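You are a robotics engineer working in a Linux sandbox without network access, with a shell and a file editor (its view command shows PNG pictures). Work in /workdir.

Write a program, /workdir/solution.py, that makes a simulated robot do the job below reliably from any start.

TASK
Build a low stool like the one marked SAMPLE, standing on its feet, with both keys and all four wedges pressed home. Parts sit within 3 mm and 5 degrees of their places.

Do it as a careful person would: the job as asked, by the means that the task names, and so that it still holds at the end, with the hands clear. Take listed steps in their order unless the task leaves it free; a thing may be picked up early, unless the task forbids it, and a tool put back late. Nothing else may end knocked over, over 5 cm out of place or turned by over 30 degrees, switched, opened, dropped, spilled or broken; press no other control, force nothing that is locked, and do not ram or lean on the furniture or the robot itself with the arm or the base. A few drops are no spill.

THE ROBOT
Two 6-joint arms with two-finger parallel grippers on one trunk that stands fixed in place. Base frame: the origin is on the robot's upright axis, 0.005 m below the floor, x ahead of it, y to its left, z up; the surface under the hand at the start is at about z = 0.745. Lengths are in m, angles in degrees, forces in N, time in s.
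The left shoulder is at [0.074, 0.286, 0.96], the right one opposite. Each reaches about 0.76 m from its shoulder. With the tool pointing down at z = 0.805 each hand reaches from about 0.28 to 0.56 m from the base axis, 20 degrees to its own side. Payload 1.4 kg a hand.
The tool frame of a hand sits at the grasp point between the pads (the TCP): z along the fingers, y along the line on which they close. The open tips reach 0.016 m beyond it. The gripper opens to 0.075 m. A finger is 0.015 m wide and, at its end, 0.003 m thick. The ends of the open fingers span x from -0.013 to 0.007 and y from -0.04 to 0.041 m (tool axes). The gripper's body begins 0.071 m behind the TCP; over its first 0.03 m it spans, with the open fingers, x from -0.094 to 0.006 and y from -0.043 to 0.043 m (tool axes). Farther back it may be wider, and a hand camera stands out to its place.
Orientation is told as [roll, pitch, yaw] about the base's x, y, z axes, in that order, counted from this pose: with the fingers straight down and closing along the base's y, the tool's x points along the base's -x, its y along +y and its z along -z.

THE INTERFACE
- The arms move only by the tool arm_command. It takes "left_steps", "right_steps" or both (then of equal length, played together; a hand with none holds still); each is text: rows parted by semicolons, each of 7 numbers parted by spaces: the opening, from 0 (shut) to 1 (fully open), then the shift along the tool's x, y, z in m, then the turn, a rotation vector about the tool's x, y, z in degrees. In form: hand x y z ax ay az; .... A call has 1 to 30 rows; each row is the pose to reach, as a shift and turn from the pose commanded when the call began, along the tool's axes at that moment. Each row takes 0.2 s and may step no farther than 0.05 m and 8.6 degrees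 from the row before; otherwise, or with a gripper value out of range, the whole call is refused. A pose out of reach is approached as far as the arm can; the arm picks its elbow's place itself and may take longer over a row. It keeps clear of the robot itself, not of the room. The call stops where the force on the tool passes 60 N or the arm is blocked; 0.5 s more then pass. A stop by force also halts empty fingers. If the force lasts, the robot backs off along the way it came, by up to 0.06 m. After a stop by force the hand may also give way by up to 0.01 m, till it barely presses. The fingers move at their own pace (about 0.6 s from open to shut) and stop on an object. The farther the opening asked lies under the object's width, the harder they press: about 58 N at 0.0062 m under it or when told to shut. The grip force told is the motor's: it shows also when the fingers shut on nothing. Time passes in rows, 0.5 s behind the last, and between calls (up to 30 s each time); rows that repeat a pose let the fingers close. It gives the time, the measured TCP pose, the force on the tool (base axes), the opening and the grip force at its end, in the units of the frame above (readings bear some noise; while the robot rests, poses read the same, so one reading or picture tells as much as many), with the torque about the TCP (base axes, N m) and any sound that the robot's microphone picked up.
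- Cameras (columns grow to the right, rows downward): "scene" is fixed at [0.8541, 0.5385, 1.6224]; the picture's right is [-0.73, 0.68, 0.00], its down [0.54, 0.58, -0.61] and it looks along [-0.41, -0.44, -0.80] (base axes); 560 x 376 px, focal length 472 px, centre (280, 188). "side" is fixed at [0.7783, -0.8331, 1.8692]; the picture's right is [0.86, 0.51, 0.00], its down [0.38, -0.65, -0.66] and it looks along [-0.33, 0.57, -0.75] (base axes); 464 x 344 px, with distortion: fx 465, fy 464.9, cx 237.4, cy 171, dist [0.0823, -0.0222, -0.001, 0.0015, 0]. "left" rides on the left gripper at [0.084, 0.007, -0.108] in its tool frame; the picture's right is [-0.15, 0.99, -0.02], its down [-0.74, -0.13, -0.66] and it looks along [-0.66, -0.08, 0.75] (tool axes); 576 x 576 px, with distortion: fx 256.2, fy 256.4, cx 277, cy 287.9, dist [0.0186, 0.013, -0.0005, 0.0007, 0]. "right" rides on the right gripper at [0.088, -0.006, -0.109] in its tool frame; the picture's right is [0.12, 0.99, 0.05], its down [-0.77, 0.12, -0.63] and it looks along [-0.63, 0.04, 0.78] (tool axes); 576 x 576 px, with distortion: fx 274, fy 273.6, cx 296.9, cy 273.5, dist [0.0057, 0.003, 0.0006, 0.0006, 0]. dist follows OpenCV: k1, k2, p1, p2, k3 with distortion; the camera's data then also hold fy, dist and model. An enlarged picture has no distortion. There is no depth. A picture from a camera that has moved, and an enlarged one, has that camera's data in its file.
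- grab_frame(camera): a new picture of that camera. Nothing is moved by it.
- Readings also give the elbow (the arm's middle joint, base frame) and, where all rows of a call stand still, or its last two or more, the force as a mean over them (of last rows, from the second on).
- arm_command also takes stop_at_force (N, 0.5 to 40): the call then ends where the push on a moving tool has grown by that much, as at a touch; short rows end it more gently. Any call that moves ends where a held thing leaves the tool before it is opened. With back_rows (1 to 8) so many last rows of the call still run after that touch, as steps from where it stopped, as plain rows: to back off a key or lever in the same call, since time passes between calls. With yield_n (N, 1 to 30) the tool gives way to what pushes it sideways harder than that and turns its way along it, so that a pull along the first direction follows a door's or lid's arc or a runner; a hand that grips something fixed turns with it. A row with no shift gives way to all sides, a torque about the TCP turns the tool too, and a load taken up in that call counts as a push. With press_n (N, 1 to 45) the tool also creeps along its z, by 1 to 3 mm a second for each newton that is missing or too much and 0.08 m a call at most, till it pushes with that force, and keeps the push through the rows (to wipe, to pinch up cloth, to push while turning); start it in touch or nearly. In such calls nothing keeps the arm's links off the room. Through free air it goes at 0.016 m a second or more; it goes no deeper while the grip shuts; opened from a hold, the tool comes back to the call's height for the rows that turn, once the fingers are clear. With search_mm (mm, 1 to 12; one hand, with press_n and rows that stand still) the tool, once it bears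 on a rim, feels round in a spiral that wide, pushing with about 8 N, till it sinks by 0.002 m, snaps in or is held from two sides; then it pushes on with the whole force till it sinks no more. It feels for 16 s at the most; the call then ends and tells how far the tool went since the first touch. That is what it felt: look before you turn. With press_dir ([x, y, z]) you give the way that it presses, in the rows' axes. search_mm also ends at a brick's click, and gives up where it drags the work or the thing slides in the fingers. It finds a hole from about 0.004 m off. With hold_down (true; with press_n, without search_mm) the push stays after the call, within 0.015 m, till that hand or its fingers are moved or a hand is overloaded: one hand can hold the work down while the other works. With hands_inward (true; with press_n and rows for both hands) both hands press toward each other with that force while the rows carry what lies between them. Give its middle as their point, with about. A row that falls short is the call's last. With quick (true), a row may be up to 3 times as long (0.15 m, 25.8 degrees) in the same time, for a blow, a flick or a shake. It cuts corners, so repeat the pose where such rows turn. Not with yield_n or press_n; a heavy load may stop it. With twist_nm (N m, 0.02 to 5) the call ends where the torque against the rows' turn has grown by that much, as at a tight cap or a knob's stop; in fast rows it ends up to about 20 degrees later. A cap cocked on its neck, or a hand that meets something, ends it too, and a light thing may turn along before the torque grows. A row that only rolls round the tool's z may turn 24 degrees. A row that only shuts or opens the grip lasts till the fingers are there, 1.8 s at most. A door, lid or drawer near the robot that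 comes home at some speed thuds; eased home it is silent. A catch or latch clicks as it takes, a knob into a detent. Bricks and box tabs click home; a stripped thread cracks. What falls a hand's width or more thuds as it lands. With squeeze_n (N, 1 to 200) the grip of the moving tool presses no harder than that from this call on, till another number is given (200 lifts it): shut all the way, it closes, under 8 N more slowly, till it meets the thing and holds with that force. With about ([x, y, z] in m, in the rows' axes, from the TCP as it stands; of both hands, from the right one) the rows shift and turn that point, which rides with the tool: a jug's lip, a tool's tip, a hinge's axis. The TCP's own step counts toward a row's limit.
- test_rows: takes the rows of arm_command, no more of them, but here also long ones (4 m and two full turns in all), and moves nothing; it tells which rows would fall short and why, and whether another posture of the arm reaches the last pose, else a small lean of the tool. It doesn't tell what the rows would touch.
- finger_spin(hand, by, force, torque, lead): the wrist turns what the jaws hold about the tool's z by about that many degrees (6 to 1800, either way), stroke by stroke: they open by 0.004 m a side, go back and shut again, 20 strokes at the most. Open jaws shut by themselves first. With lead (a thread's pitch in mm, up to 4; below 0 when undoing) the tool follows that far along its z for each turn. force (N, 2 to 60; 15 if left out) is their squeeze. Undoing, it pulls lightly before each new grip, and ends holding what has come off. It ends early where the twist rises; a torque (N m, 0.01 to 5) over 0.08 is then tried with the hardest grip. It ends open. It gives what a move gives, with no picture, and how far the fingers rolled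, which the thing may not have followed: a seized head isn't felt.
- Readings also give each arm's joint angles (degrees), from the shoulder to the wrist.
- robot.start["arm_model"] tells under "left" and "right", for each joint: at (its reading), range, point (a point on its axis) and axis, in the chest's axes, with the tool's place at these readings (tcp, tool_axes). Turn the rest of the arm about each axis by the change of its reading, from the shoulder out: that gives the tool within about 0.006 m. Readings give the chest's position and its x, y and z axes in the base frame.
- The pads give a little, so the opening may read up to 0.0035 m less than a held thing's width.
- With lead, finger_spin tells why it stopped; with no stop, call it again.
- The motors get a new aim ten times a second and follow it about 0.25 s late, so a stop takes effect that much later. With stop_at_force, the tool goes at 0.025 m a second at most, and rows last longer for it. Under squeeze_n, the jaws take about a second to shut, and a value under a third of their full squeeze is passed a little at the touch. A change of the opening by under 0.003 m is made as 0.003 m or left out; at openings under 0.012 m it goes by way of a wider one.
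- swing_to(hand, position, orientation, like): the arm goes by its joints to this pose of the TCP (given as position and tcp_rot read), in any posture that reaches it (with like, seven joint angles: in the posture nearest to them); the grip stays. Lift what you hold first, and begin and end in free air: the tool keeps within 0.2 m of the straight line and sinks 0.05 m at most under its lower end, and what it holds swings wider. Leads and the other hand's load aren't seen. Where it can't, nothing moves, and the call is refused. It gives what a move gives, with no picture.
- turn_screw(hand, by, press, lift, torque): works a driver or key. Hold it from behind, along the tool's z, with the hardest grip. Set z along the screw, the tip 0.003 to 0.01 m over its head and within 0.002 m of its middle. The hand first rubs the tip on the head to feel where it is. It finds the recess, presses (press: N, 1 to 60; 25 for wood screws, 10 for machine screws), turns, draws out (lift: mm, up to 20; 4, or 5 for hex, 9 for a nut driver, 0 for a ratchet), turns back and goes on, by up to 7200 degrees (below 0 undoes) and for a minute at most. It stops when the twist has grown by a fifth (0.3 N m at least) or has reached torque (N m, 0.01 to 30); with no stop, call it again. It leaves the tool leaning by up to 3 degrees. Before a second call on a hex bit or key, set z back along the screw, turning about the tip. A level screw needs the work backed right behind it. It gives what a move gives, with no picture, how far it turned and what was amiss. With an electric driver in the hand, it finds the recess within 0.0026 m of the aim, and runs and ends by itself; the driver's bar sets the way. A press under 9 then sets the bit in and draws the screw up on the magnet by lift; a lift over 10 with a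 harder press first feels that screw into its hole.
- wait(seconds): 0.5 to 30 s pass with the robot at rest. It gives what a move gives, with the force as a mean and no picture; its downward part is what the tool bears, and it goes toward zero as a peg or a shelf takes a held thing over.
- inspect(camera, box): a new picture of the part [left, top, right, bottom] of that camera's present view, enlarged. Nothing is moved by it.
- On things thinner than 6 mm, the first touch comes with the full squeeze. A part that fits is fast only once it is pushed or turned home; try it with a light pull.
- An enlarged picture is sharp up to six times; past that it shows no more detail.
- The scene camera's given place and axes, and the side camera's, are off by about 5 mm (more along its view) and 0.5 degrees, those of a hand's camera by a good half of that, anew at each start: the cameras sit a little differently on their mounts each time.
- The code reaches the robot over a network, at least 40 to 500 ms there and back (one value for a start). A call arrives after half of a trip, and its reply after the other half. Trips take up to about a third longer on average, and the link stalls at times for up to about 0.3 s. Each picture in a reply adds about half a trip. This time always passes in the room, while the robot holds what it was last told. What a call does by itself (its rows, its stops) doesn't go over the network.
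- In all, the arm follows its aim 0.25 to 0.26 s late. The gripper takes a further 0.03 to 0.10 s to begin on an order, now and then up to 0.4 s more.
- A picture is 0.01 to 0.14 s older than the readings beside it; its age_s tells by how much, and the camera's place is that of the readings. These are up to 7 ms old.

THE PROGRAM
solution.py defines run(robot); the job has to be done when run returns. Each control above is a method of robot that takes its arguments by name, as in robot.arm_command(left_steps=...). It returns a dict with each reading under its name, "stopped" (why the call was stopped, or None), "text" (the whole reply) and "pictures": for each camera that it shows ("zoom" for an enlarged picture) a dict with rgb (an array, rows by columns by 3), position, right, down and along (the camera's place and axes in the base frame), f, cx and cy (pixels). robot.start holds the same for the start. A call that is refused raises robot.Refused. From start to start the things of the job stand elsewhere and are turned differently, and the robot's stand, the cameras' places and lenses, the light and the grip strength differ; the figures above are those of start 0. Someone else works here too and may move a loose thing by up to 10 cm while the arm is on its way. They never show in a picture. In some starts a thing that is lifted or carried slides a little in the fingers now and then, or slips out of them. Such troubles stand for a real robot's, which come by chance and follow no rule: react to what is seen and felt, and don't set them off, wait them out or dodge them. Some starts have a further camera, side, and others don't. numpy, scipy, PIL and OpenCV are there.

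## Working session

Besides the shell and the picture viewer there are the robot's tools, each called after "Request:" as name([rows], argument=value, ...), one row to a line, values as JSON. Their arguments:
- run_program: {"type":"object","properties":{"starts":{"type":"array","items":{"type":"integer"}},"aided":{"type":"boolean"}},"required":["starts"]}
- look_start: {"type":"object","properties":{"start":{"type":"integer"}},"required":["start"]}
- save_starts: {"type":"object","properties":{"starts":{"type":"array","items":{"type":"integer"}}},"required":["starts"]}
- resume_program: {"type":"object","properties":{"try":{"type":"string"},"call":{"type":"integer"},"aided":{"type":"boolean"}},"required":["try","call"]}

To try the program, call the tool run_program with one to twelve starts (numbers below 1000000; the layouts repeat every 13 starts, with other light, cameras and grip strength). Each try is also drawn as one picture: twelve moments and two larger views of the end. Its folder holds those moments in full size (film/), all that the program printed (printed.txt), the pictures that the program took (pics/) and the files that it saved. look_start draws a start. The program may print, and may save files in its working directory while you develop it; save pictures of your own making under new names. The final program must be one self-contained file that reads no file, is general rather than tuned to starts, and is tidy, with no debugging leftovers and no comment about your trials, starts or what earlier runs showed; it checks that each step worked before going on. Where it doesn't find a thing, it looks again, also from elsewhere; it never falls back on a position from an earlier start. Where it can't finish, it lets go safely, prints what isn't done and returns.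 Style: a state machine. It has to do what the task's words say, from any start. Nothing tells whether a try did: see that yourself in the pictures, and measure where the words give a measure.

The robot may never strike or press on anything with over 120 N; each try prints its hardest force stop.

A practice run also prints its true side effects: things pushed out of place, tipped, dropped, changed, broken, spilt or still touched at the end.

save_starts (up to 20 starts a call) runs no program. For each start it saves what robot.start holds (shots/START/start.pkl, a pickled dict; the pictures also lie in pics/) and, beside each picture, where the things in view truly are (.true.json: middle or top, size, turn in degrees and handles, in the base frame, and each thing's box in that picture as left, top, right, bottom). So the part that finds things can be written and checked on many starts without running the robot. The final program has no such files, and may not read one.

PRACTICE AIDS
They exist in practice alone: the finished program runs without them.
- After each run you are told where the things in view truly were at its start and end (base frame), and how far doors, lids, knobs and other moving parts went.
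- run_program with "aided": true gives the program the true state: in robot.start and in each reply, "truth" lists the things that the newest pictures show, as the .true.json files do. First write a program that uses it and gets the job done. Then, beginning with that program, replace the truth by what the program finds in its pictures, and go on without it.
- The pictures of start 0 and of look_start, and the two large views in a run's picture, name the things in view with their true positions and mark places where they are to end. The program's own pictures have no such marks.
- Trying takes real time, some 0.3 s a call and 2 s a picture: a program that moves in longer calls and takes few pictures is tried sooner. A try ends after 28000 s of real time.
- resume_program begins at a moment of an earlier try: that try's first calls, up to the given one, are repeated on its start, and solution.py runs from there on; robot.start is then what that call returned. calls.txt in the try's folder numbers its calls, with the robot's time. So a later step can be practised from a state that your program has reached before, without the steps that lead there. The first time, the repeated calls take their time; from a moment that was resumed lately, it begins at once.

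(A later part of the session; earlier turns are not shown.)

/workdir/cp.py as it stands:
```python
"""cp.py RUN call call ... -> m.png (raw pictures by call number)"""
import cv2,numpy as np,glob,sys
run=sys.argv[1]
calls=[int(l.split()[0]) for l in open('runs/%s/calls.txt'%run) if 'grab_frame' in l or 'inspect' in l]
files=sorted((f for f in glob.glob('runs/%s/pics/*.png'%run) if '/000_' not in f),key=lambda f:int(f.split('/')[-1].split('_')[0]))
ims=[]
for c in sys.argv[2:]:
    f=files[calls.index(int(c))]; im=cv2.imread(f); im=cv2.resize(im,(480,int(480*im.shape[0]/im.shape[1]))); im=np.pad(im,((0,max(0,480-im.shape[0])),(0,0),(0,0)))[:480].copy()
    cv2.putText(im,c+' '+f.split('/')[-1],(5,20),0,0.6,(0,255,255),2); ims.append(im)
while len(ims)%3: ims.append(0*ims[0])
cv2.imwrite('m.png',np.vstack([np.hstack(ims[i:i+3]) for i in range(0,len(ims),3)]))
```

```bash
cd /workdir && cat src/h_plan.py | sed -n 1,330p
```

```text
# ----------------------------------------------------------------------------
# Choosing grasps, the building site and places to put parts aside
# ----------------------------------------------------------------------------

PAD = np.array([0.0015, 0.0, 0.010])
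SPARE = 66  # how many millimetres the first end is drawn out till the second one stands
MOVE = 2.5  # the cost of putting a part down and taking it up again


def both_ways(*values):
    return sorted({sign * value for value in values for sign in (1, -1)})


# For each kind: the axis on which the fingers close, the width there, and the pads' places with their costs.
PINCHES = {
    "foot": [(0, 42, [((0, y, 7), (y / 45) ** 2) for y in both_ways(0, 20, 40, 60)])],
    "board": [(1, 56, [((x, 0, 7), (x / 45) ** 2) for x in both_ways(0, 25, 50, 75, 120)])],
    "stretcher": [(1, 24, [((x, 0, 20), (x / 60) ** 2) for x in both_ways(0, 25, 50, 70, 125)])],
    "end": [(0, 20, [((0, y, 90), (y / 45) ** 2) for y in both_ways(0, 25, 48)]),
            (1, 30, [((0, y, 121), 1.2) for y in both_ways(34)])],
    "key": [(1, 10, [((0, 0, 55), 0.0)]), (0, 16.5, [((0, 0, 57), 1.0)])],
    "wedge": [(0, 19, [((0, 0, 28), 0.0)]), (1, 6.6, [((0, 0, 31), 6.0)])],
}
# The same for parts that have fallen over.
FALLEN_PINCHES = {
    **PINCHES,
    "foot": [(2, 24, [((-11, y, 12), (y / 30) ** 2) for y in both_ways(0, 25, 50)]),
             (0, 42, [((0, y, 4), (y / 30) ** 2) for y in both_ways(0, 25, 50)])],
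    "board": [(2, 18, [((x, 16, 9), (x / 30) ** 2) for x in both_ways(0, 25, 50, 75)])],
    "stretcher": [(2, 44, [((x, 8, 22), (x / 30) ** 2) for x in both_ways(0, 25, 50, 75)])],
    "end": [(0, 20, [((0, 52, z), (z / 45 - 1.2) ** 2) for z in (15, 54, 93)]),
            (1, 50.6, [((-3, y, z), 0.0) for y in both_ways(37.7) for z in (49, 59)]),
            (2, 56.6, [((-5, y, 10.3), 1.0) for y in both_ways(0, 4)]),
            (1, 70, [((0, 0, -8), 1.2)]), PINCHES["end"][1]],
}
TILTS = (-30, -15, 0, 8, 16, 24, 32, 40, 46, 52)
FLIPS = (np.eye(4), HALF_TURN)

# The degrees that the joints and the metres that the hand should have to spare: as a rule, and at a pinch.
Margin = collections.namedtuple("Margin", "leeway room")
MARGINS = Margin(2.5, 0.001), Margin(0.5, -0.0012)

Grasps = collections.namedtuple("Grasps", "T width cost")
Plan = collections.namedtuple("Plan", "arm flip grasp width opening way")


@functools.lru_cache(maxsize=64)
def make_grasps(kind, scale, rest):
    """Tool poses in the frame of a part that rests in some way, with the widths between the pads and the costs."""
    found, fingers = [], {side: finger_shape(side) for side in (1, -1)}
    lie = lying_pose(SHAPES[kind], scale, RESTS[kind][rest])
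    clear = 0.0023 if rest and kind in PINS else 0.0038

    def is_free(T, opening):
        jaws = (Solid(finger, 1.0, T[None] @ pose(side * opening / 2 * Y)) for side, finger in fingers.items())
        return all(clearances(jaw, [Solid(SHAPES[kind], scale, lie)], 0.002) > 0.0015 for jaw in jaws)

    for axis, width, places in (FALLEN_PINCHES if rest else PINCHES)[kind]:
        if abs(lie[2, axis]) < 0.5:
            for (point, cost), side, tilt in itertools.product(places, (0, 180), TILTS + (-38,) * (rest > 0)):
                yaw = side + 90 * (abs(lie[0, axis]) > 0.5)
                T = tool_pose(apply(lie, np.array(point) * scale / 1000), yaw, tilt) @ pose(-PAD)
                T = lifted(T, max(clear - apply(T, fingers[1].corners)[:, 2].min(), 0))
                if not rest or (tilt < 50 and is_free(T, width * scale / 1000 + 0.012)):
                    found.append((inv(lie) @ T, width * scale / 1000, cost + (tilt / 32) ** 2))
    return Grasps(*(np.array([row[i] for row in found]).reshape(shape) for i, shape in enumerate(((-1, 4, 4), -1, -1))))


def make_pokes():
    """Tool poses that put the shut fingertips on the origin, or a little beside it along x."""
    found = []
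    for yaw, tilt, x in itertools.product((0, 90, 180, 270), TILTS, (0, -3, 3)):
        tip = (0.0015 + 0.0055 * np.sign(tilt), 0, 0.016)
        T = tool_pose((x / 1000, 0, 0), yaw, tilt) @ pose(np.negative(tip))
        found.append((T, 0.0, (x / 6) ** 2 + (tilt / 32) ** 2))
    return Grasps(*map(np.array, zip(*found)))


def make_clamps():
    """Tool poses that put the open fingers astride the origin, closing along x."""
    found = [(tool_pose((0, 0, 0), yaw, tilt) @ pose(-PAD), 0.056, (tilt / 32) ** 2)
             for yaw in (90, 270) for tilt in TILTS]
    return Grasps(*map(np.array, zip(*found)))


class Slot:
    """A place in the stool, in millimetres, with the offsets along which its part comes and the slot that hosts it."""

    def __init__(self, kind, place, *offsets, lean=0.0, host=None):
        self.kind, self.place, self.offsets, self.part = kind, np.array(place, float), np.array(offsets, float), None
        self.lean, self.host, self.pushes, self.limit, self.driven = lean, host, 0, 0.0, False

    def home(self, scale):
        return pose(self.place * scale / 1000, rot(Y, self.lean))

    def way(self, scale):
        return np.array([self.home(scale) @ pose(offset * scale / 1000) for offset in self.offsets])


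def make_slots():
    """The stool's places in the order of building."""
    feet = [Slot("foot", (x, 0, 0), (0, 0, 40), (0, 0, 0)) for x in (-95, 95)]
    first = Slot("end", (-95, 0, 24), (0, 0, 35), (0, 0, 0), host=feet[0])
    stretcher = Slot("stretcher", (0, 0, 56), (6, 0, 10), (-SPARE, 0, 0))
    second = Slot("end", (95, 0, 24), (0, 0, 35), (-24, 0, 0), (0, 0, 0), host=feet[1])
    keys = [Slot("key", (109.8 * side, 0, 59.6), (0, 0, 44), (0, 0, 24), lean=3.6 * side, host=stretcher)
            for side in (-1, 1)]
    boards = [Slot("board", (0, y, 134), (0, 0, 32), (0, 0, 0)) for y in (-34, 34)]
    wedges = [Slot("wedge", (end.place[0], y, 138), (0, 0, 24), (0, 0, 6), host=end)
              for end in (first, second) for y in (-34, 34)]
    return [*feet, first, stretcher, second, *keys, *boards, *wedges]


# Where the slots stand in that order. The threaded ones are filled while the first end is held.
FIRST, STRETCHER, SECOND = 2, 3, 4
FEET, FRAME, THREADED, KEYS, WEDGES = slice(2), slice(5), slice(3, 5), slice(5, 7), slice(9, 13)


def flat_poses(x, y, z, yaw):
    poses = np.tile(np.eye(4), (len(x), 1, 1))
    poses[:, :3, :3] = Rotation.from_rotvec(np.outer(yaw, Z), degrees=True).as_matrix()
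    poses[:, 0, 3], poses[:, 1, 3], poses[:, 2, 3] = x, y, z
    return poses


def way_down(spot):
    return np.array([lifted(spot, 0.04), spot])


def patch(low, high):
    """Points that cover a rectangle on the bench."""
    x, y = np.meshgrid(*(np.linspace(a, b, int((b - a) / 0.015) + 2) for a, b in zip(low[:2], high[:2])))
    return np.column_stack([x.ravel(), y.ravel(), np.zeros(x.size)])


def plan_gaps(points, poses, solids):
    """For each pose, how far the points stay from some solids as seen from above."""
    cell, origin = 0.002, WORK_AREA[0] - 0.2
    grid = np.ones(((WORK_AREA[1] + 0.2 - origin) / cell).astype(int)[::-1], np.uint8)
    for shape, size, T in solids:
        corners = (apply(T, shape.corners * size)[:, :2] - origin) / cell
        cv2.fillConvexPoly(grid, cv2.convexHull(corners.round().astype(np.int32)), 0)
    moved = points @ poses[:, :2, :3].transpose(0, 2, 1) + poses[:, None, :2, 3]
    return lookup(cv2.distanceTransform(grid, cv2.DIST_L2, 5), (moved - origin) / cell).min(1) * cell


class Planner:
    def __init__(self, rig, parts, slots, edge):
        self.rig, self.scene, self.parts, self.slots, self.edge = rig, rig.scene, parts, slots, edge
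        racked = np.mean([part.world()[:3, 3] for part in parts if part.kind not in LOOSE], axis=0)
        self.holder, self.builder = (rig.arms[hand] for hand in (HANDS if racked[1] < 0 else HANDS[::-1]))
        across = [apply(inv(edge) @ T, shape.corners * size)[:, 0] for shape, size, T in rig.things()]
        self.span = np.concatenate(across).min() - 0.03, np.concatenate(across).max() + 0.08
        self.stool = self.scene.add(Node("stool", rig.bench, np.eye(4)), 0, 0)
        self.holding = []

    @property
    def site(self):
        return self.stool.world()

    def grasps(self, kind, T=WORLD):
        return make_grasps(kind, round(self.scene.scale, 3), rest_of(kind, T))

    def solid(self, kind, T):
        return Solid(SHAPES[kind], self.scene.scale, T)

    def arms_for(self, kind):
        return [self.builder] if kind in ("end", "stretcher") else [self.builder, self.holder]

    # -- grasps --------------------------------------------------------------

    def opening_for(self, arm, start, grasp, width, obstacles, margin):
        """How far to open the fingers to come down freely on a grasp, or None."""
        path = inverse(arm.hand, np.array([lifted(start @ grasp, h) for h in (0, 0.012, 0.025, 0.045)]))
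        for slack in (0.02, 0.012):
            opening = min(width + slack, FULL_OPENING)
            if self.rig.room(arm, path, opening, obstacles, limit=0.003).min() > 0.0015 + margin.room / 2:
                return opening
        return None

    def choose(self, kind, start, way, arms, obstacles, wary=(), margin=MARGINS[0], flips=FLIPS):
        """The easiest plan to take a part, either way round, from a pose along a way; None if there is none.

        The arm stays clear of the obstacles, and well clear of the wary ones."""
        grasps, options = self.grasps(kind, start), []
        for arm, flip in itertools.product(arms, flips):
            poses = np.array([start, lifted(start, 0.045), *way @ flip])
            strains = arm.strain(poses[:, None] @ grasps.T, margin.leeway)
            costs = grasps.cost + strains[:2].max(0) + strains[2:].max(0)
            options += [(cost, arm, flip, flip @ T, width)
                        for cost, T, width in zip(costs, grasps.T, grasps.width) if np.isfinite(cost)]
        best, around = (np.inf, None), [*obstacles, *wary, self.solid(kind, start)]
        for cost, arm, flip, grasp, width in sorted(options, key=lambda option: option[0])[:150]:
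            path = inverse(arm.hand, way @ grasp)
            if cost < best[0] and self.rig.room(arm, path, width + 0.008, obstacles, limit=0.002).min() > margin.room:
                opening = self.opening_for(arm, start @ flip, grasp, width, around, margin)
                gap = min(clearances(body, wary, 0.05).min() for body, _ in arm.bodies(path, width + 0.02))
                if opening and gap > 0.009 + 3 * margin.room and cost + 40 * (0.05 - gap) < best[0]:
                    best = cost + 40 * (0.05 - gap), Plan(arm, flip, grasp, width, opening, way)
        return best[1]

    def approach(self, grasps, way, obstacles):
        """The easiest plan for an empty hand to follow a way in one of some poses."""
        for margin in MARGINS:
            strains = {arm: arm.strain(way[:, None] @ grasps.T, margin.leeway).max(0) for arm in self.rig.free_arms()}
            options = [(cost + strain, arm, T, width) for arm in strains
                       for strain, T, width, cost in zip(strains[arm], *grasps) if np.isfinite(strain)]
            for _, arm, T, width in sorted(options, key=lambda option: option[0]):
                path = inverse(arm.hand, way @ T)
                if self.rig.room(arm, path, width, obstacles, limit=0.003).min() > 0.0015 + margin.room:
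                    return Plan(arm, np.eye(4), T, width, width, way)
        raise Setback("no hand can get at a key or wedge")

    def hand_costs(self, arm, grasps, poses, obstacles, slack):
        """The costs of grasps, infinite where the hand alone would touch obstacles at one of a part's poses."""
        costs = grasps.cost.copy()
        for width in np.unique(grasps.width):
            own = np.flatnonzero(grasps.width == width)
            for body, extra in arm.hand_bodies((poses[:, None] @ grasps.T[own]).reshape(-1, 4, 4), width + slack):
                gaps = np.minimum(clearances(body, obstacles, 0.006), heights(body) - self.rig.floor()) - extra
                costs[own[gaps.reshape(len(poses), -1).min(0) < 0.0015]] = np.inf
        return costs

    def taking_costs(self, arm, kind, start, obstacles):
        """The costs of each grasp on a part that lies at a pose among obstacles."""
        grasps, poses = self.grasps(kind, start), np.array([start, lifted(start, 0.02), lifted(start, 0.045)])
        return (self.hand_costs(arm, grasps, poses, obstacles + [self.solid(kind, start)], 0.012)
                + arm.strain(poses[::2, None] @ grasps.T).max(0))

    @staticmethod
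    def lying_costs(arm, grasps, spots):
        """The costs of each grasp on a part at each of some free spots."""
        return grasps.cost + np.maximum(*(arm.strain(lifted(spots, h)[:, None] @ grasps.T) for h in (0, 0.045)))

    def twins(self, kind):
        """For each grasp, the one that it becomes when the part is turned by half a turn."""
        T = self.grasps(kind).T
        return np.abs((HALF_TURN @ T)[:, None] - T).sum((2, 3)).argmin(1)

    # -- the stages of the job, as they should come --------------------------

    def built(self, slot, site):
        """The solids of the stool just before a slot is filled."""
        scale, count = self.scene.scale, self.slots.index(slot)
        drawn = pose(-SPARE * scale / 1000 * X) if count in (STRETCHER, SECOND) else np.eye(4)
        return [self.solid(other.kind, site @ (drawn if other.place[0] <= 0 else np.eye(4)) @ other.home(scale))
                for other in self.slots[:count]]

    def supply(self, kind, parts):
        """The parts of a kind in the order of their use, which begins on the holder's side."""
        shoulder = self.holder.links[0].T
        return sorted((part for part in parts if part.kind == kind), key=lambda part: distance(part.world(), shoulder))

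    def waiting(self, slot, layout, part=None):
        """The solids around the stool just before a slot is filled, with the parts lying as a layout tells."""
        count = self.slots.index(slot)
        kinds = {other.kind for other in self.slots[count:]}
        gone = [other.part for other in self.slots[:count]] + [part]
        return self.rig.things(self.parts) + [self.solid(other.kind, T) for other, T in layout.items()
                                              if other.kind in kinds and other not in gone]

    def hold(self, slot, end, shift, obstacles, margin=MARGINS[0]):
        """A plan to bring an end from where it stands to its slot, shifted along the stool by some millimetres."""
        scale = self.scene.scale
        goal = self.site @ slot.home(scale) @ pose(shift * scale / 1000 * X)
        arm = self.holder if slot is self.slots[FIRST] else self.builder
        return self.choose("end", end, np.array([end, goal]), [arm], obstacles, (), margin, FLIPS[:1])

    def delivery(self, part, start, slot, layout):
        """A plan that would take a part from a pose into a slot when its turn comes, or None."""
        scale = self.scene.scale
        obstacles = self.waiting(slot, layout, part) + self.built(slot, self.site)
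        way = self.site @ slot.way(scale)
        wary = self.holding if slot in self.slots[THREADED] else []
        return self.choose(part.kind, start, way, self.arms_for(part.kind), obstacles, wary)

    # -- the site ------------------------------------------------------------

    def zone(self):
        """The rectangle, in the stool's frame, that building needs."""
        return np.array([(-141 - SPARE, -82, 0), (130, 82, 100)]) * self.scene.scale / 1000

    def on_bench(self, points, poses):
        """For each pose, how far the points lie within the bench's known part."""
        local = inv(self.edge) @ poses
        x, y = np.moveaxis(points @ local[:, :2, :3].transpose(0, 2, 1) + local[:, None, :2, 3], 2, 0)
        return np.minimum.reduce([y, x - self.span[0], self.span[1] - x]).min(1)

    def sites(self, layout):
        """Poses for the stool, the easiest first, judged by the arms' reach."""
        scale, floor = self.scene.scale, self.rig.floor()
        grid = np.meshgrid(np.arange(0.2, 0.65, 0.015), np.arange(-0.3, 0.31, 0.015), np.arange(0, 360, 10))
        x, y, yaw = (axis.ravel() for axis in grid)
        sites = flat_poses(x, y, floor, yaw)
        feet = np.vstack([patch(*np.array([(x - 21, -82), (x + 21, 82)]) * scale / 1000) for x in (-95 - SPARE, 95)])
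        sites = sites[self.on_bench(feet, sites) > 0]
        fixed = self.rig.things([part for part in self.parts if part.kind in LOOSE])
        room = np.minimum(self.on_bench(feet, sites) + 0.012, plan_gaps(patch(*self.zone()), sites, fixed))
        sites, costs = sites[room > 0.015], 0.05 / room[room > 0.015]

        def reach(arm, tools, own):
            """At each site, the least cost among some sequences of tool poses."""
            usable = np.flatnonzero(np.isfinite(own))
            totals = [(own[usable] + arm.strain(part[:, None, None] @ tools[:, usable]).max(1)).min(1, initial=np.inf)
                      for part in np.array_split(sites, len(sites) // 300 + 1)]
            return np.concatenate(totals)

        origin = pose(floor * Z)
        for slot in sorted(self.slots, key=lambda slot: -slot.place[2]):
            grasps, way = self.grasps(slot.kind), slot.way(scale)
            tools, kin = way[[0, -1], None] @ grasps.T, self.supply(slot.kind, layout)
            if slot.kind not in LOOSE:
                kin = kin[[other for other in self.slots if other.kind == slot.kind].index(slot):]
            around = {part: T for part, T in layout.items() if part in kin or part.kind != slot.kind}
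            options = []
            for arm in self.arms_for(slot.kind):
                placing = self.hand_costs(arm, grasps, origin @ way, self.built(slot, origin), 0.008)
                taking = np.min([self.taking_costs(arm, slot.kind, layout[part], self.waiting(slot, around, part))
                                 for part in (kin if slot.kind in LOOSE else kin[:1])], axis=0)
                taking = np.minimum(taking, taking[self.twins(slot.kind)]) - grasps.cost
                options.append(reach(arm, tools, placing + np.minimum(taking, MOVE if slot.kind in LOOSE else np.inf)))
            costs = costs + np.min(options, axis=0)
            if slot is self.slots[FIRST]:
                way = np.array([lifted(way[-1], 0.045), shifted(way[-1], -SPARE * scale / 1000 * X)])
                costs += reach(self.holder, way[:, None] @ grasps.T, grasps.cost)
            if slot.kind == "key":
                head = apply(slot.home(scale), SHAPES["key"].high * Z * scale)
                pokes, way = make_pokes(), np.array([pose(head + height * Z) for height in (0.045, 0)])
```

```bash
cd /workdir && sed -n 330,492p src/h_plan.py; cat src/c_parts.py
```

```text
                pokes, way = make_pokes(), np.array([pose(head + height * Z) for height in (0.045, 0)])
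                own = self.hand_costs(self.builder, pokes, origin @ way, self.built(slot, origin), 0.0)
                costs += np.min([reach(arm, way[:, None] @ pokes.T, own) for arm in self.rig.arms.values()], axis=0)
            sites, costs = sites[np.isfinite(costs)], costs[np.isfinite(costs)]
            if DEBUG>1: print("   ",slot.kind,slot.place,len(sites))
            if not len(sites):
                return []
        for part, T in layout.items():
            if part.kind in ("board", "stretcher"):
                costs += MOVE * (plan_gaps(patch(*self.zone()), sites, [self.solid(part.kind, T)]) < 0.02)
        if DEBUG: print('sites',len(sites),np.sort(costs)[:5])
        return sites[np.argsort(costs)]

    def choose_site(self):
        """Settle on the easiest site at which the whole job can be played through."""
        layout = {part: part.world() for part in self.parts}
        tried = []
        for site in self.sites(layout):
            if len(tried) < 40 and not any(is_near(site, T, 0.025, 15) for T in tried):
                tried.append(site)
                self.stool.T = lifted(site, -self.rig.floor())
                if self.rehearse(dict(layout)):
                    return site
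        return None

    def rehearse(self, layout):
        scale, racked = self.scene.scale, {part: T for part, T in layout.items() if part.kind not in LOOSE}
        end = self.site @ self.slots[FIRST].home(scale)
        hold = self.hold(self.slots[FIRST], end, -SPARE, self.waiting(self.slots[FIRST], racked))
        if hold is None:
            return False
        self.holding = self.holder.solids(inverse(self.holder.hand, hold.way[-1] @ hold.grasp), hold.width)
        for slot in self.slots:
            kin = self.supply(slot.kind, racked)
            if kin:
                part = next((part for part in kin if self.delivery(part, racked[part], slot, racked)), None)
                if DEBUG and not part: print('  no delivery',slot.kind,slot.place)
                if part is None:
                    return False
                del racked[part]
        placed = {}
        for _ in range(12):
            if len(placed) == 2 and not self.unready(layout):
                return True
            move = self.next_move(layout, placed)
            if move is None:
                if DEBUG: print('  stuck',[p.kind for p in self.unready(layout)],len(placed))
                return False
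            part, slot, plan = move
            layout[part] = plan.way[-1]
            if DEBUG: print('  move',part.kind,plan.arm.hand,'slot' if slot else 'aside',plan.way[-1][:2,3].round(2),round(yaw_of(plan.way[-1])),'tilt',round(180-tilt_of(plan.grasp)),'at',apply(plan.grasp,PAD)*1000); getattr(self,'log',[]).append((part,plan.way[-1]))
            if slot:
                placed[part] = slot
        return False

    # -- readying the loose parts --------------------------------------------

    def zone_solid(self):
        return Solid(Shape([box(*(self.zone().T.ravel() * 1000))], creases=False), 1.0, self.site)

    def goals(self, kind):
        return [slot for slot in self.slots if slot.kind == kind and slot.part is None]

    def footprint(self, kind, T):
        """Points in a part's frame that cover what it covers of the bench at a pose."""
        R = resting(kind, T)
        corners = SHAPES[kind].corners @ R.T * self.scene.scale
        return patch(corners.min(0), corners.max(0)) @ R

    def is_ready(self, part, T, layout, slots):
        """Whether a part lying at a pose is off the site and can later be taken from there to any of some slots."""
        return (plan_gaps(self.footprint(part.kind, T), T[None], [self.zone_solid()])[0] > 0.012
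                and all(self.delivery(part, T, slot, layout) for slot in slots))

    def unready(self, layout):
        """The boards and the stretcher that have to be moved before the first end is stood up."""
        return [part for part, T in layout.items() if part.kind in ("board", "stretcher") and not self.slots[FIRST].part
                and not self.is_ready(part, T, layout, self.goals(part.kind))]

    def next_move(self, layout, placed):
        """The next (part, slot or None, plan) that clears the site or sets a foot on it; None if there is none."""
        unready = sorted(self.unready(layout), key=lambda part: part.kind != "stretcher")
        for part in unready:
            plan = self.aside(part, layout, self.goals(part.kind))
            if plan:
                return part, None, plan
        feet = [part for part in layout if part.kind == "foot" and part not in placed]
        for part in unready + feet:
            plan = self.tug(part, layout)
            if plan:
                return part, None, plan
        slots = [slot for slot in self.slots[FEET] if slot not in placed.values()]
        for slot, part in itertools.product(slots, feet):
            way, others = self.site @ slot.way(self.scene.scale), self.waiting(self.slots[0], layout, part)
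            if clearances(self.solid("foot", way[-1:]), others, 0.01)[0] > 0.008:
                plan = self.choose("foot", layout[part], way, self.rig.free_arms(), others, self.rig.busy())
                if plan:
                    return part, slot, plan
        for part in feet:
            plan = self.aside(part, layout, slots)
            if plan:
                return part, None, plan
        return None

    def free_spots(self, kind, T, others):
        """Poses on the bench for a part lying as it does at a pose, with their crowding and their gap to the site."""
        lie = lying_pose(SHAPES[kind], self.scene.scale, resting(kind, T))
        x, y, yaw = np.random.default_rng(2).uniform((0.2, -0.75, 0), (0.7, 0.75, 360), (12000, 3)).T
        spots, outline = flat_poses(x, y, self.rig.floor(), yaw) @ lie, self.footprint(kind, T)
        room = np.minimum(plan_gaps(outline, spots, others), self.on_bench(outline, spots) + 0.005)
        spots, room = spots[room > 0.018][:2500], room[room > 0.018][:2500]
        return spots, 0.05 / np.minimum(room, 0.08), plan_gaps(outline, spots, [self.zone_solid()])

    def parking(self, arm):
        """A free place on which a hand can set its load down as it lay; failing that, the one that it came from."""
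        part = arm.load
        spots, crowding, off_site = self.free_spots(part.kind, arm.source, self.rig.things() + self.rig.partner(arm))
        tools = spots @ inv(part.T)
        costs = crowding + (off_site < 0.02) + np.maximum(arm.strain(tools), arm.strain(lifted(tools, 0.04)))
        usable = (index for index in np.argsort(costs)[:100] if np.isfinite(costs[index]))
        return next((spots[index] for index in usable if self.is_passable(arm, spots[[index]])), arm.source)

    def is_passable(self, arm, way):
        """Whether a hand can take its load along a way as it holds it now."""
        tools = way @ inv(arm.load.T)
        return (arm.leeway(tools).min() > -1
                and self.rig.room(arm, inverse(arm.hand, tools), arm.gripped, self.rig.things()).min() > -0.003)

    def aside(self, part, layout, slots):
        """A plan that puts a part where it can later be taken to its slot, or a step nearer to that."""
        scale, kind, start = self.scene.scale, part.kind, layout[part]
        grasps, arms = self.grasps(kind, start), self.rig.free_arms()
        if not len(grasps.T) or (kind not in LOOSE and not rest_of(kind, start)):
            return None
        others, margin = self.waiting(self.slots[0], layout, part), MARGINS[rest_of(kind, start) > 0]
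        spots, crowding, off_site = self.free_spots(kind, start, others)
        lying = {arm: self.lying_costs(arm, grasps, spots) for arm in self.rig.arms.values()}
        bring = np.min([(lying[arm] + self.taking_costs(arm, kind, start, others)).min(1) for arm in arms], axis=0)
        onward = []
        for slot in slots:
            around, options = self.built(slot, self.site) + self.holding * (slot in self.slots[THREADED]), []
            for arm, flip in itertools.product(self.arms_for(kind), FLIPS):
                way = self.site @ slot.way(scale) @ flip
                placing = self.hand_costs(arm, grasps, way, around, 0.008) + arm.strain(way[:, None] @ grasps.T).max(0)
                options.append((lying[arm] + placing).min(1))
            onward.append(np.min(options, axis=0))
        if kind == "foot":
            later = np.min(onward, axis=0) + crowding
        else:
            nearness = np.where(off_site > 0.022, 0.05 / np.maximum(off_site, 0.01), np.inf)
            later = np.max(onward, axis=0) + crowding + nearness
        for hops in range(4):
            costs = bring + later
            for index in np.argsort(costs)[:25]:
                spot = spots[index]
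                if np.isfinite(costs[index]) and (kind == "foot" or hops or self.is_ready(part, spot, layout, slots)):
                    plan = self.choose(kind, start, way_down(spot), arms, others, self.rig.busy(), margin)
                    if plan:
                        return plan
            by_grasp = {arm: (lying[arm] + later[:, None]).min(0, initial=np.inf) for arm in arms}
            later = crowding + np.min([(lying[arm] + by_grasp[arm]).min(1) for arm in arms], axis=0)
        return None



# ----------------------------------------------------------------------------
# The stool's parts, the racks and the robot, in millimetres at scale 1.
# In the stool's frame x runs along the stretcher, y across and z up from the bench.
# ----------------------------------------------------------------------------


def make_part_shapes():
    def prong(side):
        levels = ((10, 0.4, 15, 114), (10, 2.4, 15, 127.2), (8, 2.83, 13, 130))
        return loft(*[(-x, x, 34 + side * inner, 34 + side * outer, z) for x, inner, outer, z in levels])

    toe = np.vstack([box(-21, 21, 35.4, 66, 0, 24), box(-21, 21, 82, 82, 0, 12)[:4], [(21, 82, 0), (21, 82, 12)]])
    nose = np.vstack([box(119, 137, -12, 12, 7, 37), [(141, y, z) for y in (-9.2, 9.2) for z in (9.8, 34.2)]])
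    stub = loft((-8, 8, -33, 33, -18), (-10, 10, -35, 35, -15), (-10, 10, -35, 35, 0))
    pieces = {
        "foot": mirrored([np.unique(toe, axis=0)], Y) + mirrored([box(10.4, 21, -35.4, 35.4, 0, 24)], X)
        + [box(-10.4, 10.4, -35.4, 35.4, 0, 5)],
        "end": mirrored([box(-10, 10, 12.4, 63, 0, 110), box(-10, 10, 19, 49, 110, 114), prong(1), prong(-1)], Y)
        + [box(-10, 10, -12.4, 12.4, 0, 38.6), box(-10, 10, -12.4, 12.4, 69.4, 110), stub],
        "stretcher": [box(-85, 85, -12, 12, 0, 44)]
        + mirrored([box(85, 103, -12, 12, 7, 37), nose] + mirrored([box(103, 119, 5.4, 12, 7, 37)], Y), X),
        "board": [box(-84.6, 84.6, -28, 28, 0, 18)]
        + mirrored([box(105.4, 140, -28, 28, 0, 18)] + mirrored([box(84.6, 105.4, 15.4, 28, 0, 18)], Y), X),
        "key": [loft((-4.75, 4.75, -5, 5, 0), (-8.75, 8.75, -5, 5, 64))],
        "wedge": [loft((-9.5, 9.5, -0.65, 0.65, 0), (-9.5, 9.5, -3.63, 3.63, 36))],
        "end rack": [box(-65, 65, -52, 52, 0, 22)],
        "key rack": [box(-95, 95, -47.5, 47.5, 0, 22)],
        "racked ends": mirrored([box(30, 50, -63, 63, 0, 140)], X),
    }
    trestle = [np.vstack(mirrored([toe], Y)) + (95, 0, 0), box(85, 105, -63, 63, 24, 134),
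               box(105, 141, -12, 12, 63, 93), loft((105, 114.5, -5, 5, 57), (105, 122.5, -5, 5, 121))]
    wedged = [box(85, 105, 19, 49, 152, 154), box(85.5, 104.5, 31, 37, 154, 172)]
    seat = [box(-140, 140, 6, 62, 134, 152)] + mirrored(wedged, X)
    pieces["sample"] = mirrored(trestle, X) + mirrored(seat, Y) + [box(-85, 85, -12, 12, 56, 100)]
    return {kind: Shape(solid) for kind, solid in pieces.items()}


SHAPES = make_part_shapes()
PINS = ("key", "wedge")  # the parts of dark wood
# The ways in which a part may rest: upright first, then each a quarter turn farther from it.
RESTS = {"foot": [np.eye(3), rot(Y, 90), rot(Y, 180)], "end": [np.eye(3), rot(Y, 90), rot(X, 90) @ rot(Y, 90)],
         "board": [np.eye(3), rot(X, 90)], "stretcher": [np.eye(3), rot(X, 90)],
         "key": [np.eye(3), rot(X, 90), rot(Y, 86.4)], "wedge": [np.eye(3), rot(X, 85.3)]}


def rest_of(kind, T):
    """Which of its rests a part at a pose is nearest to."""
    return int(np.argmax([R[2] @ T[2, :3] for R in RESTS[kind]]))


def is_overturned(kind, T):
    """Whether a part lies on a face from which no hand can bring it upright in one go."""
    return kind not in PINS and rest_of(kind, T) > (kind == "end")


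def resting(kind, T):
    """The turn of the rest that a part at a pose is nearest to, either way round."""
    return max((R @ rot(Z, yaw) for R in RESTS[kind] for yaw in (0, 180)), key=lambda R: R[2] @ T[2, :3])


def settled(kind, scale, T):
    """The pose on the plane z = 0 into which a part drops about its lowest corner."""
    corners, rest = SHAPES[kind].corners * scale, resting(kind, T)
    R, pivot = rot(Z, yaw_of(T[:3, :3] @ rest.T)) @ rest, corners[(corners @ T[2, :3]).argmin()]
    return pose((*(apply(T, pivot) - R @ pivot)[:2], -(corners @ R[2]).min()), R)


def lying_pose(shape, scale, rest):
    """The pose of a shape that rests in some way on the plane z = 0, its middle over the origin."""
    corners = shape.corners @ rest.T * scale
    low, high = corners.min(0), corners.max(0)
    return pose(-np.r_[(low + high)[:2] / 2, low[2]], rest)


def half_turn(kind, scale, axis):
    """Half a turn of a part about its middle."""
    middle = SHAPES[kind].middle * scale
    return pose(middle, rot(axis, 180)) @ pose(-middle)


def plainest(kind, scale, T):
    """Of the poses in which a part looks the same, the one nearest to a listed rest."""
    twins = [T] + [T @ half_turn(kind, scale, axis) for axis in ((X, Y, Z) if kind in ("board", "stretcher") else (Z,))]
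    return max(twins, key=lambda twin: max(R[2] @ twin[2, :3] for R in RESTS[kind]))


def drum(x, radius, z0, z1):
    ring = np.radians(np.arange(22.5, 360, 45))
    return np.array([(x + radius * math.cos(a), radius * math.sin(a), z) for a in ring for z in (z0, z1)])


def finger_shape(side):
    """One finger in tool axes, with its pad at y = 0."""
    levels = [(-4, 0, 2.2, 16), (-25, 0, 6.5, -9), (-44, 0.7, 14, -27), (-64, 1.3, 19.5, -40),
              (-95, 2, 25, -52), (-95, 2, 25, -70)]
    rings = [(back, 7, side * inner, side * outer, z) for back, inner, outer, z in levels]
    return Shape([loft(a, b) for a, b in zip(rings, rings[1:])], 0.005, creases=False)


def palm_shape(mount):
    """The gripper's body with its camera on a stalk, in tool axes."""
    lens = apply(pose(mount[:3, 3] * 1000, mount[:3, :3]), box(-11, 11, -11, 11, -21, 4))
    _, y, z = lens.mean(0)
    stalk = box(-16, lens[:, 0].mean() - 8, min(y, 0) - 5, max(y, 0) + 5, z - 7, z + 3)
    return Shape([box(-95, 7, -43, 43, -88, -61), box(-94, -70, -18, 18, -107, -88), drum(-44, 32, -198, -88),
                  lens, stalk], 0.01, creases=False)


def link_shapes():
    """Upper arm, forearm and wrist, each in the frame of the joint that drives it."""
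    return [Shape(pieces, 0.02, creases=False) for pieces in (
        [box(-40, 40, -45, 45, -40, 300)],
        [box(-92, 36, -42, 42, -38, 70), box(-92, -28, -36, 36, 70, 278)],
        [box(-34, 34, -36, 36, -32, 45), box(-98, -30, -32, 32, 20, 110)])]


def trunk_shape():
    return Shape([box(-110, 160, -450, 450, 815, 900), box(-80, 80, -80, 80, 0, 815), box(-90, 20, -50, 50, 900, 1500)]
                 + mirrored([box(10, 110, 250, 350, 900, 1000)], Y), 0.03, creases=False)
```

```bash
cd /workdir && tail -14 runs/084_start86/calls.txt; python3 cp.py 084_start79 818 819 820 824 825 826; cp m.png m2.png
```

```text
807 1229.8 s grab_frame
808 1234.0 s arm_command
809 1237.1 s arm_command
810 1237.5 s grab_frame
811 1238.0 s inspect
812 1238.6 s inspect
813 1239.1 s inspect
814 1244.1 s arm_command
815 1247.2 s arm_command
816 1247.6 s grab_frame
817 1248.2 s inspect
818 1248.7 s inspect
819 1249.2 s inspect
820 1253.1 s arm_command
```

View /workdir/m2.png

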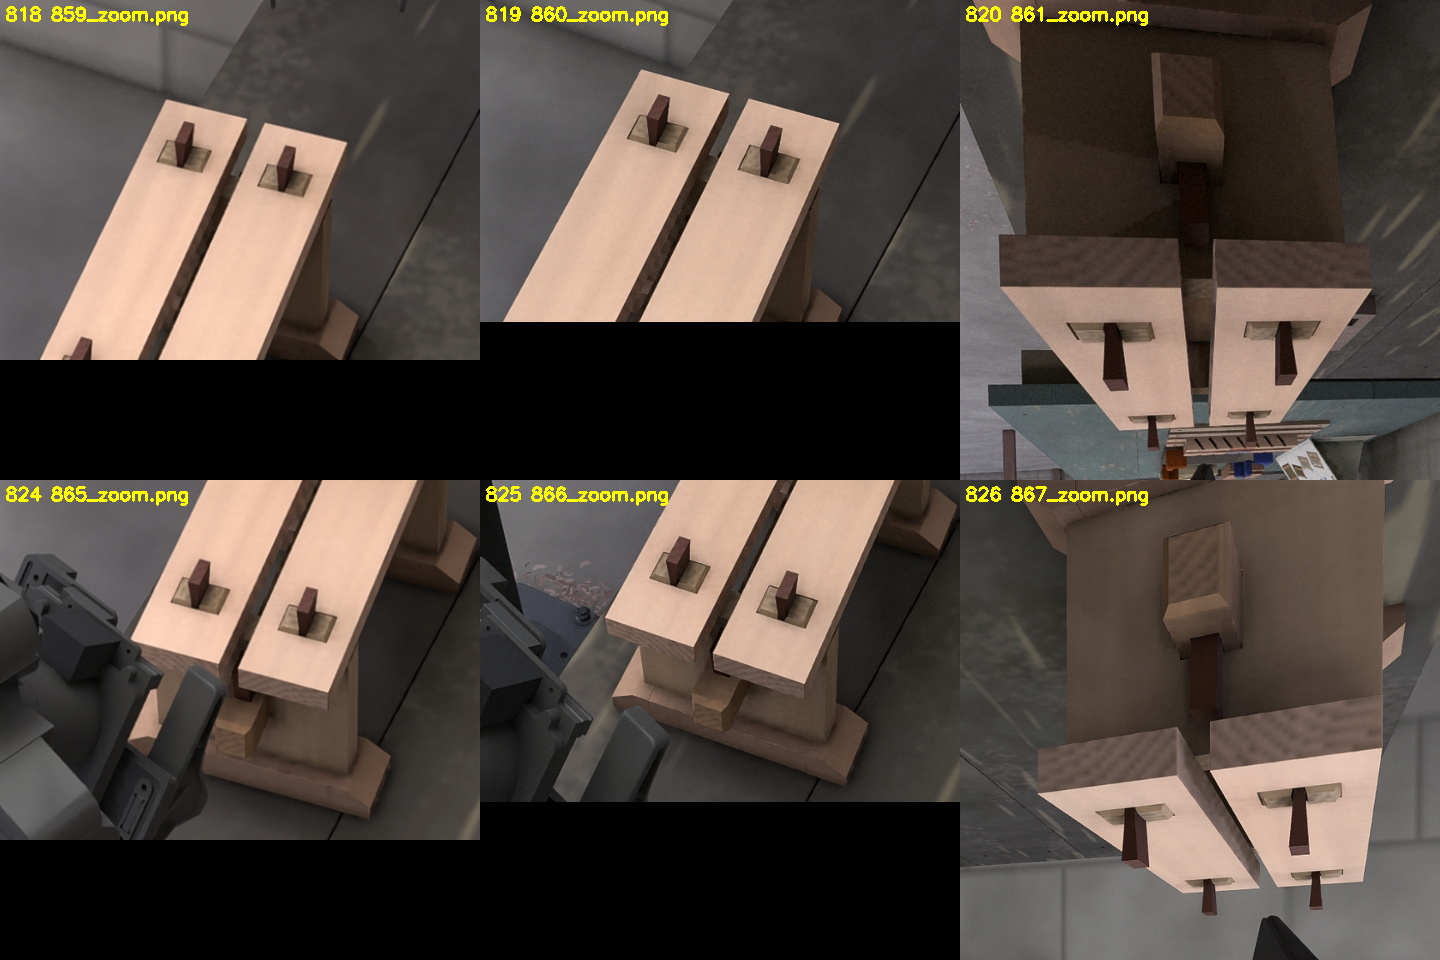

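```bash
cd /workdir && python3 cp.py 084_start86 811 812 813 817 818 819
```

```text
(no output)
```

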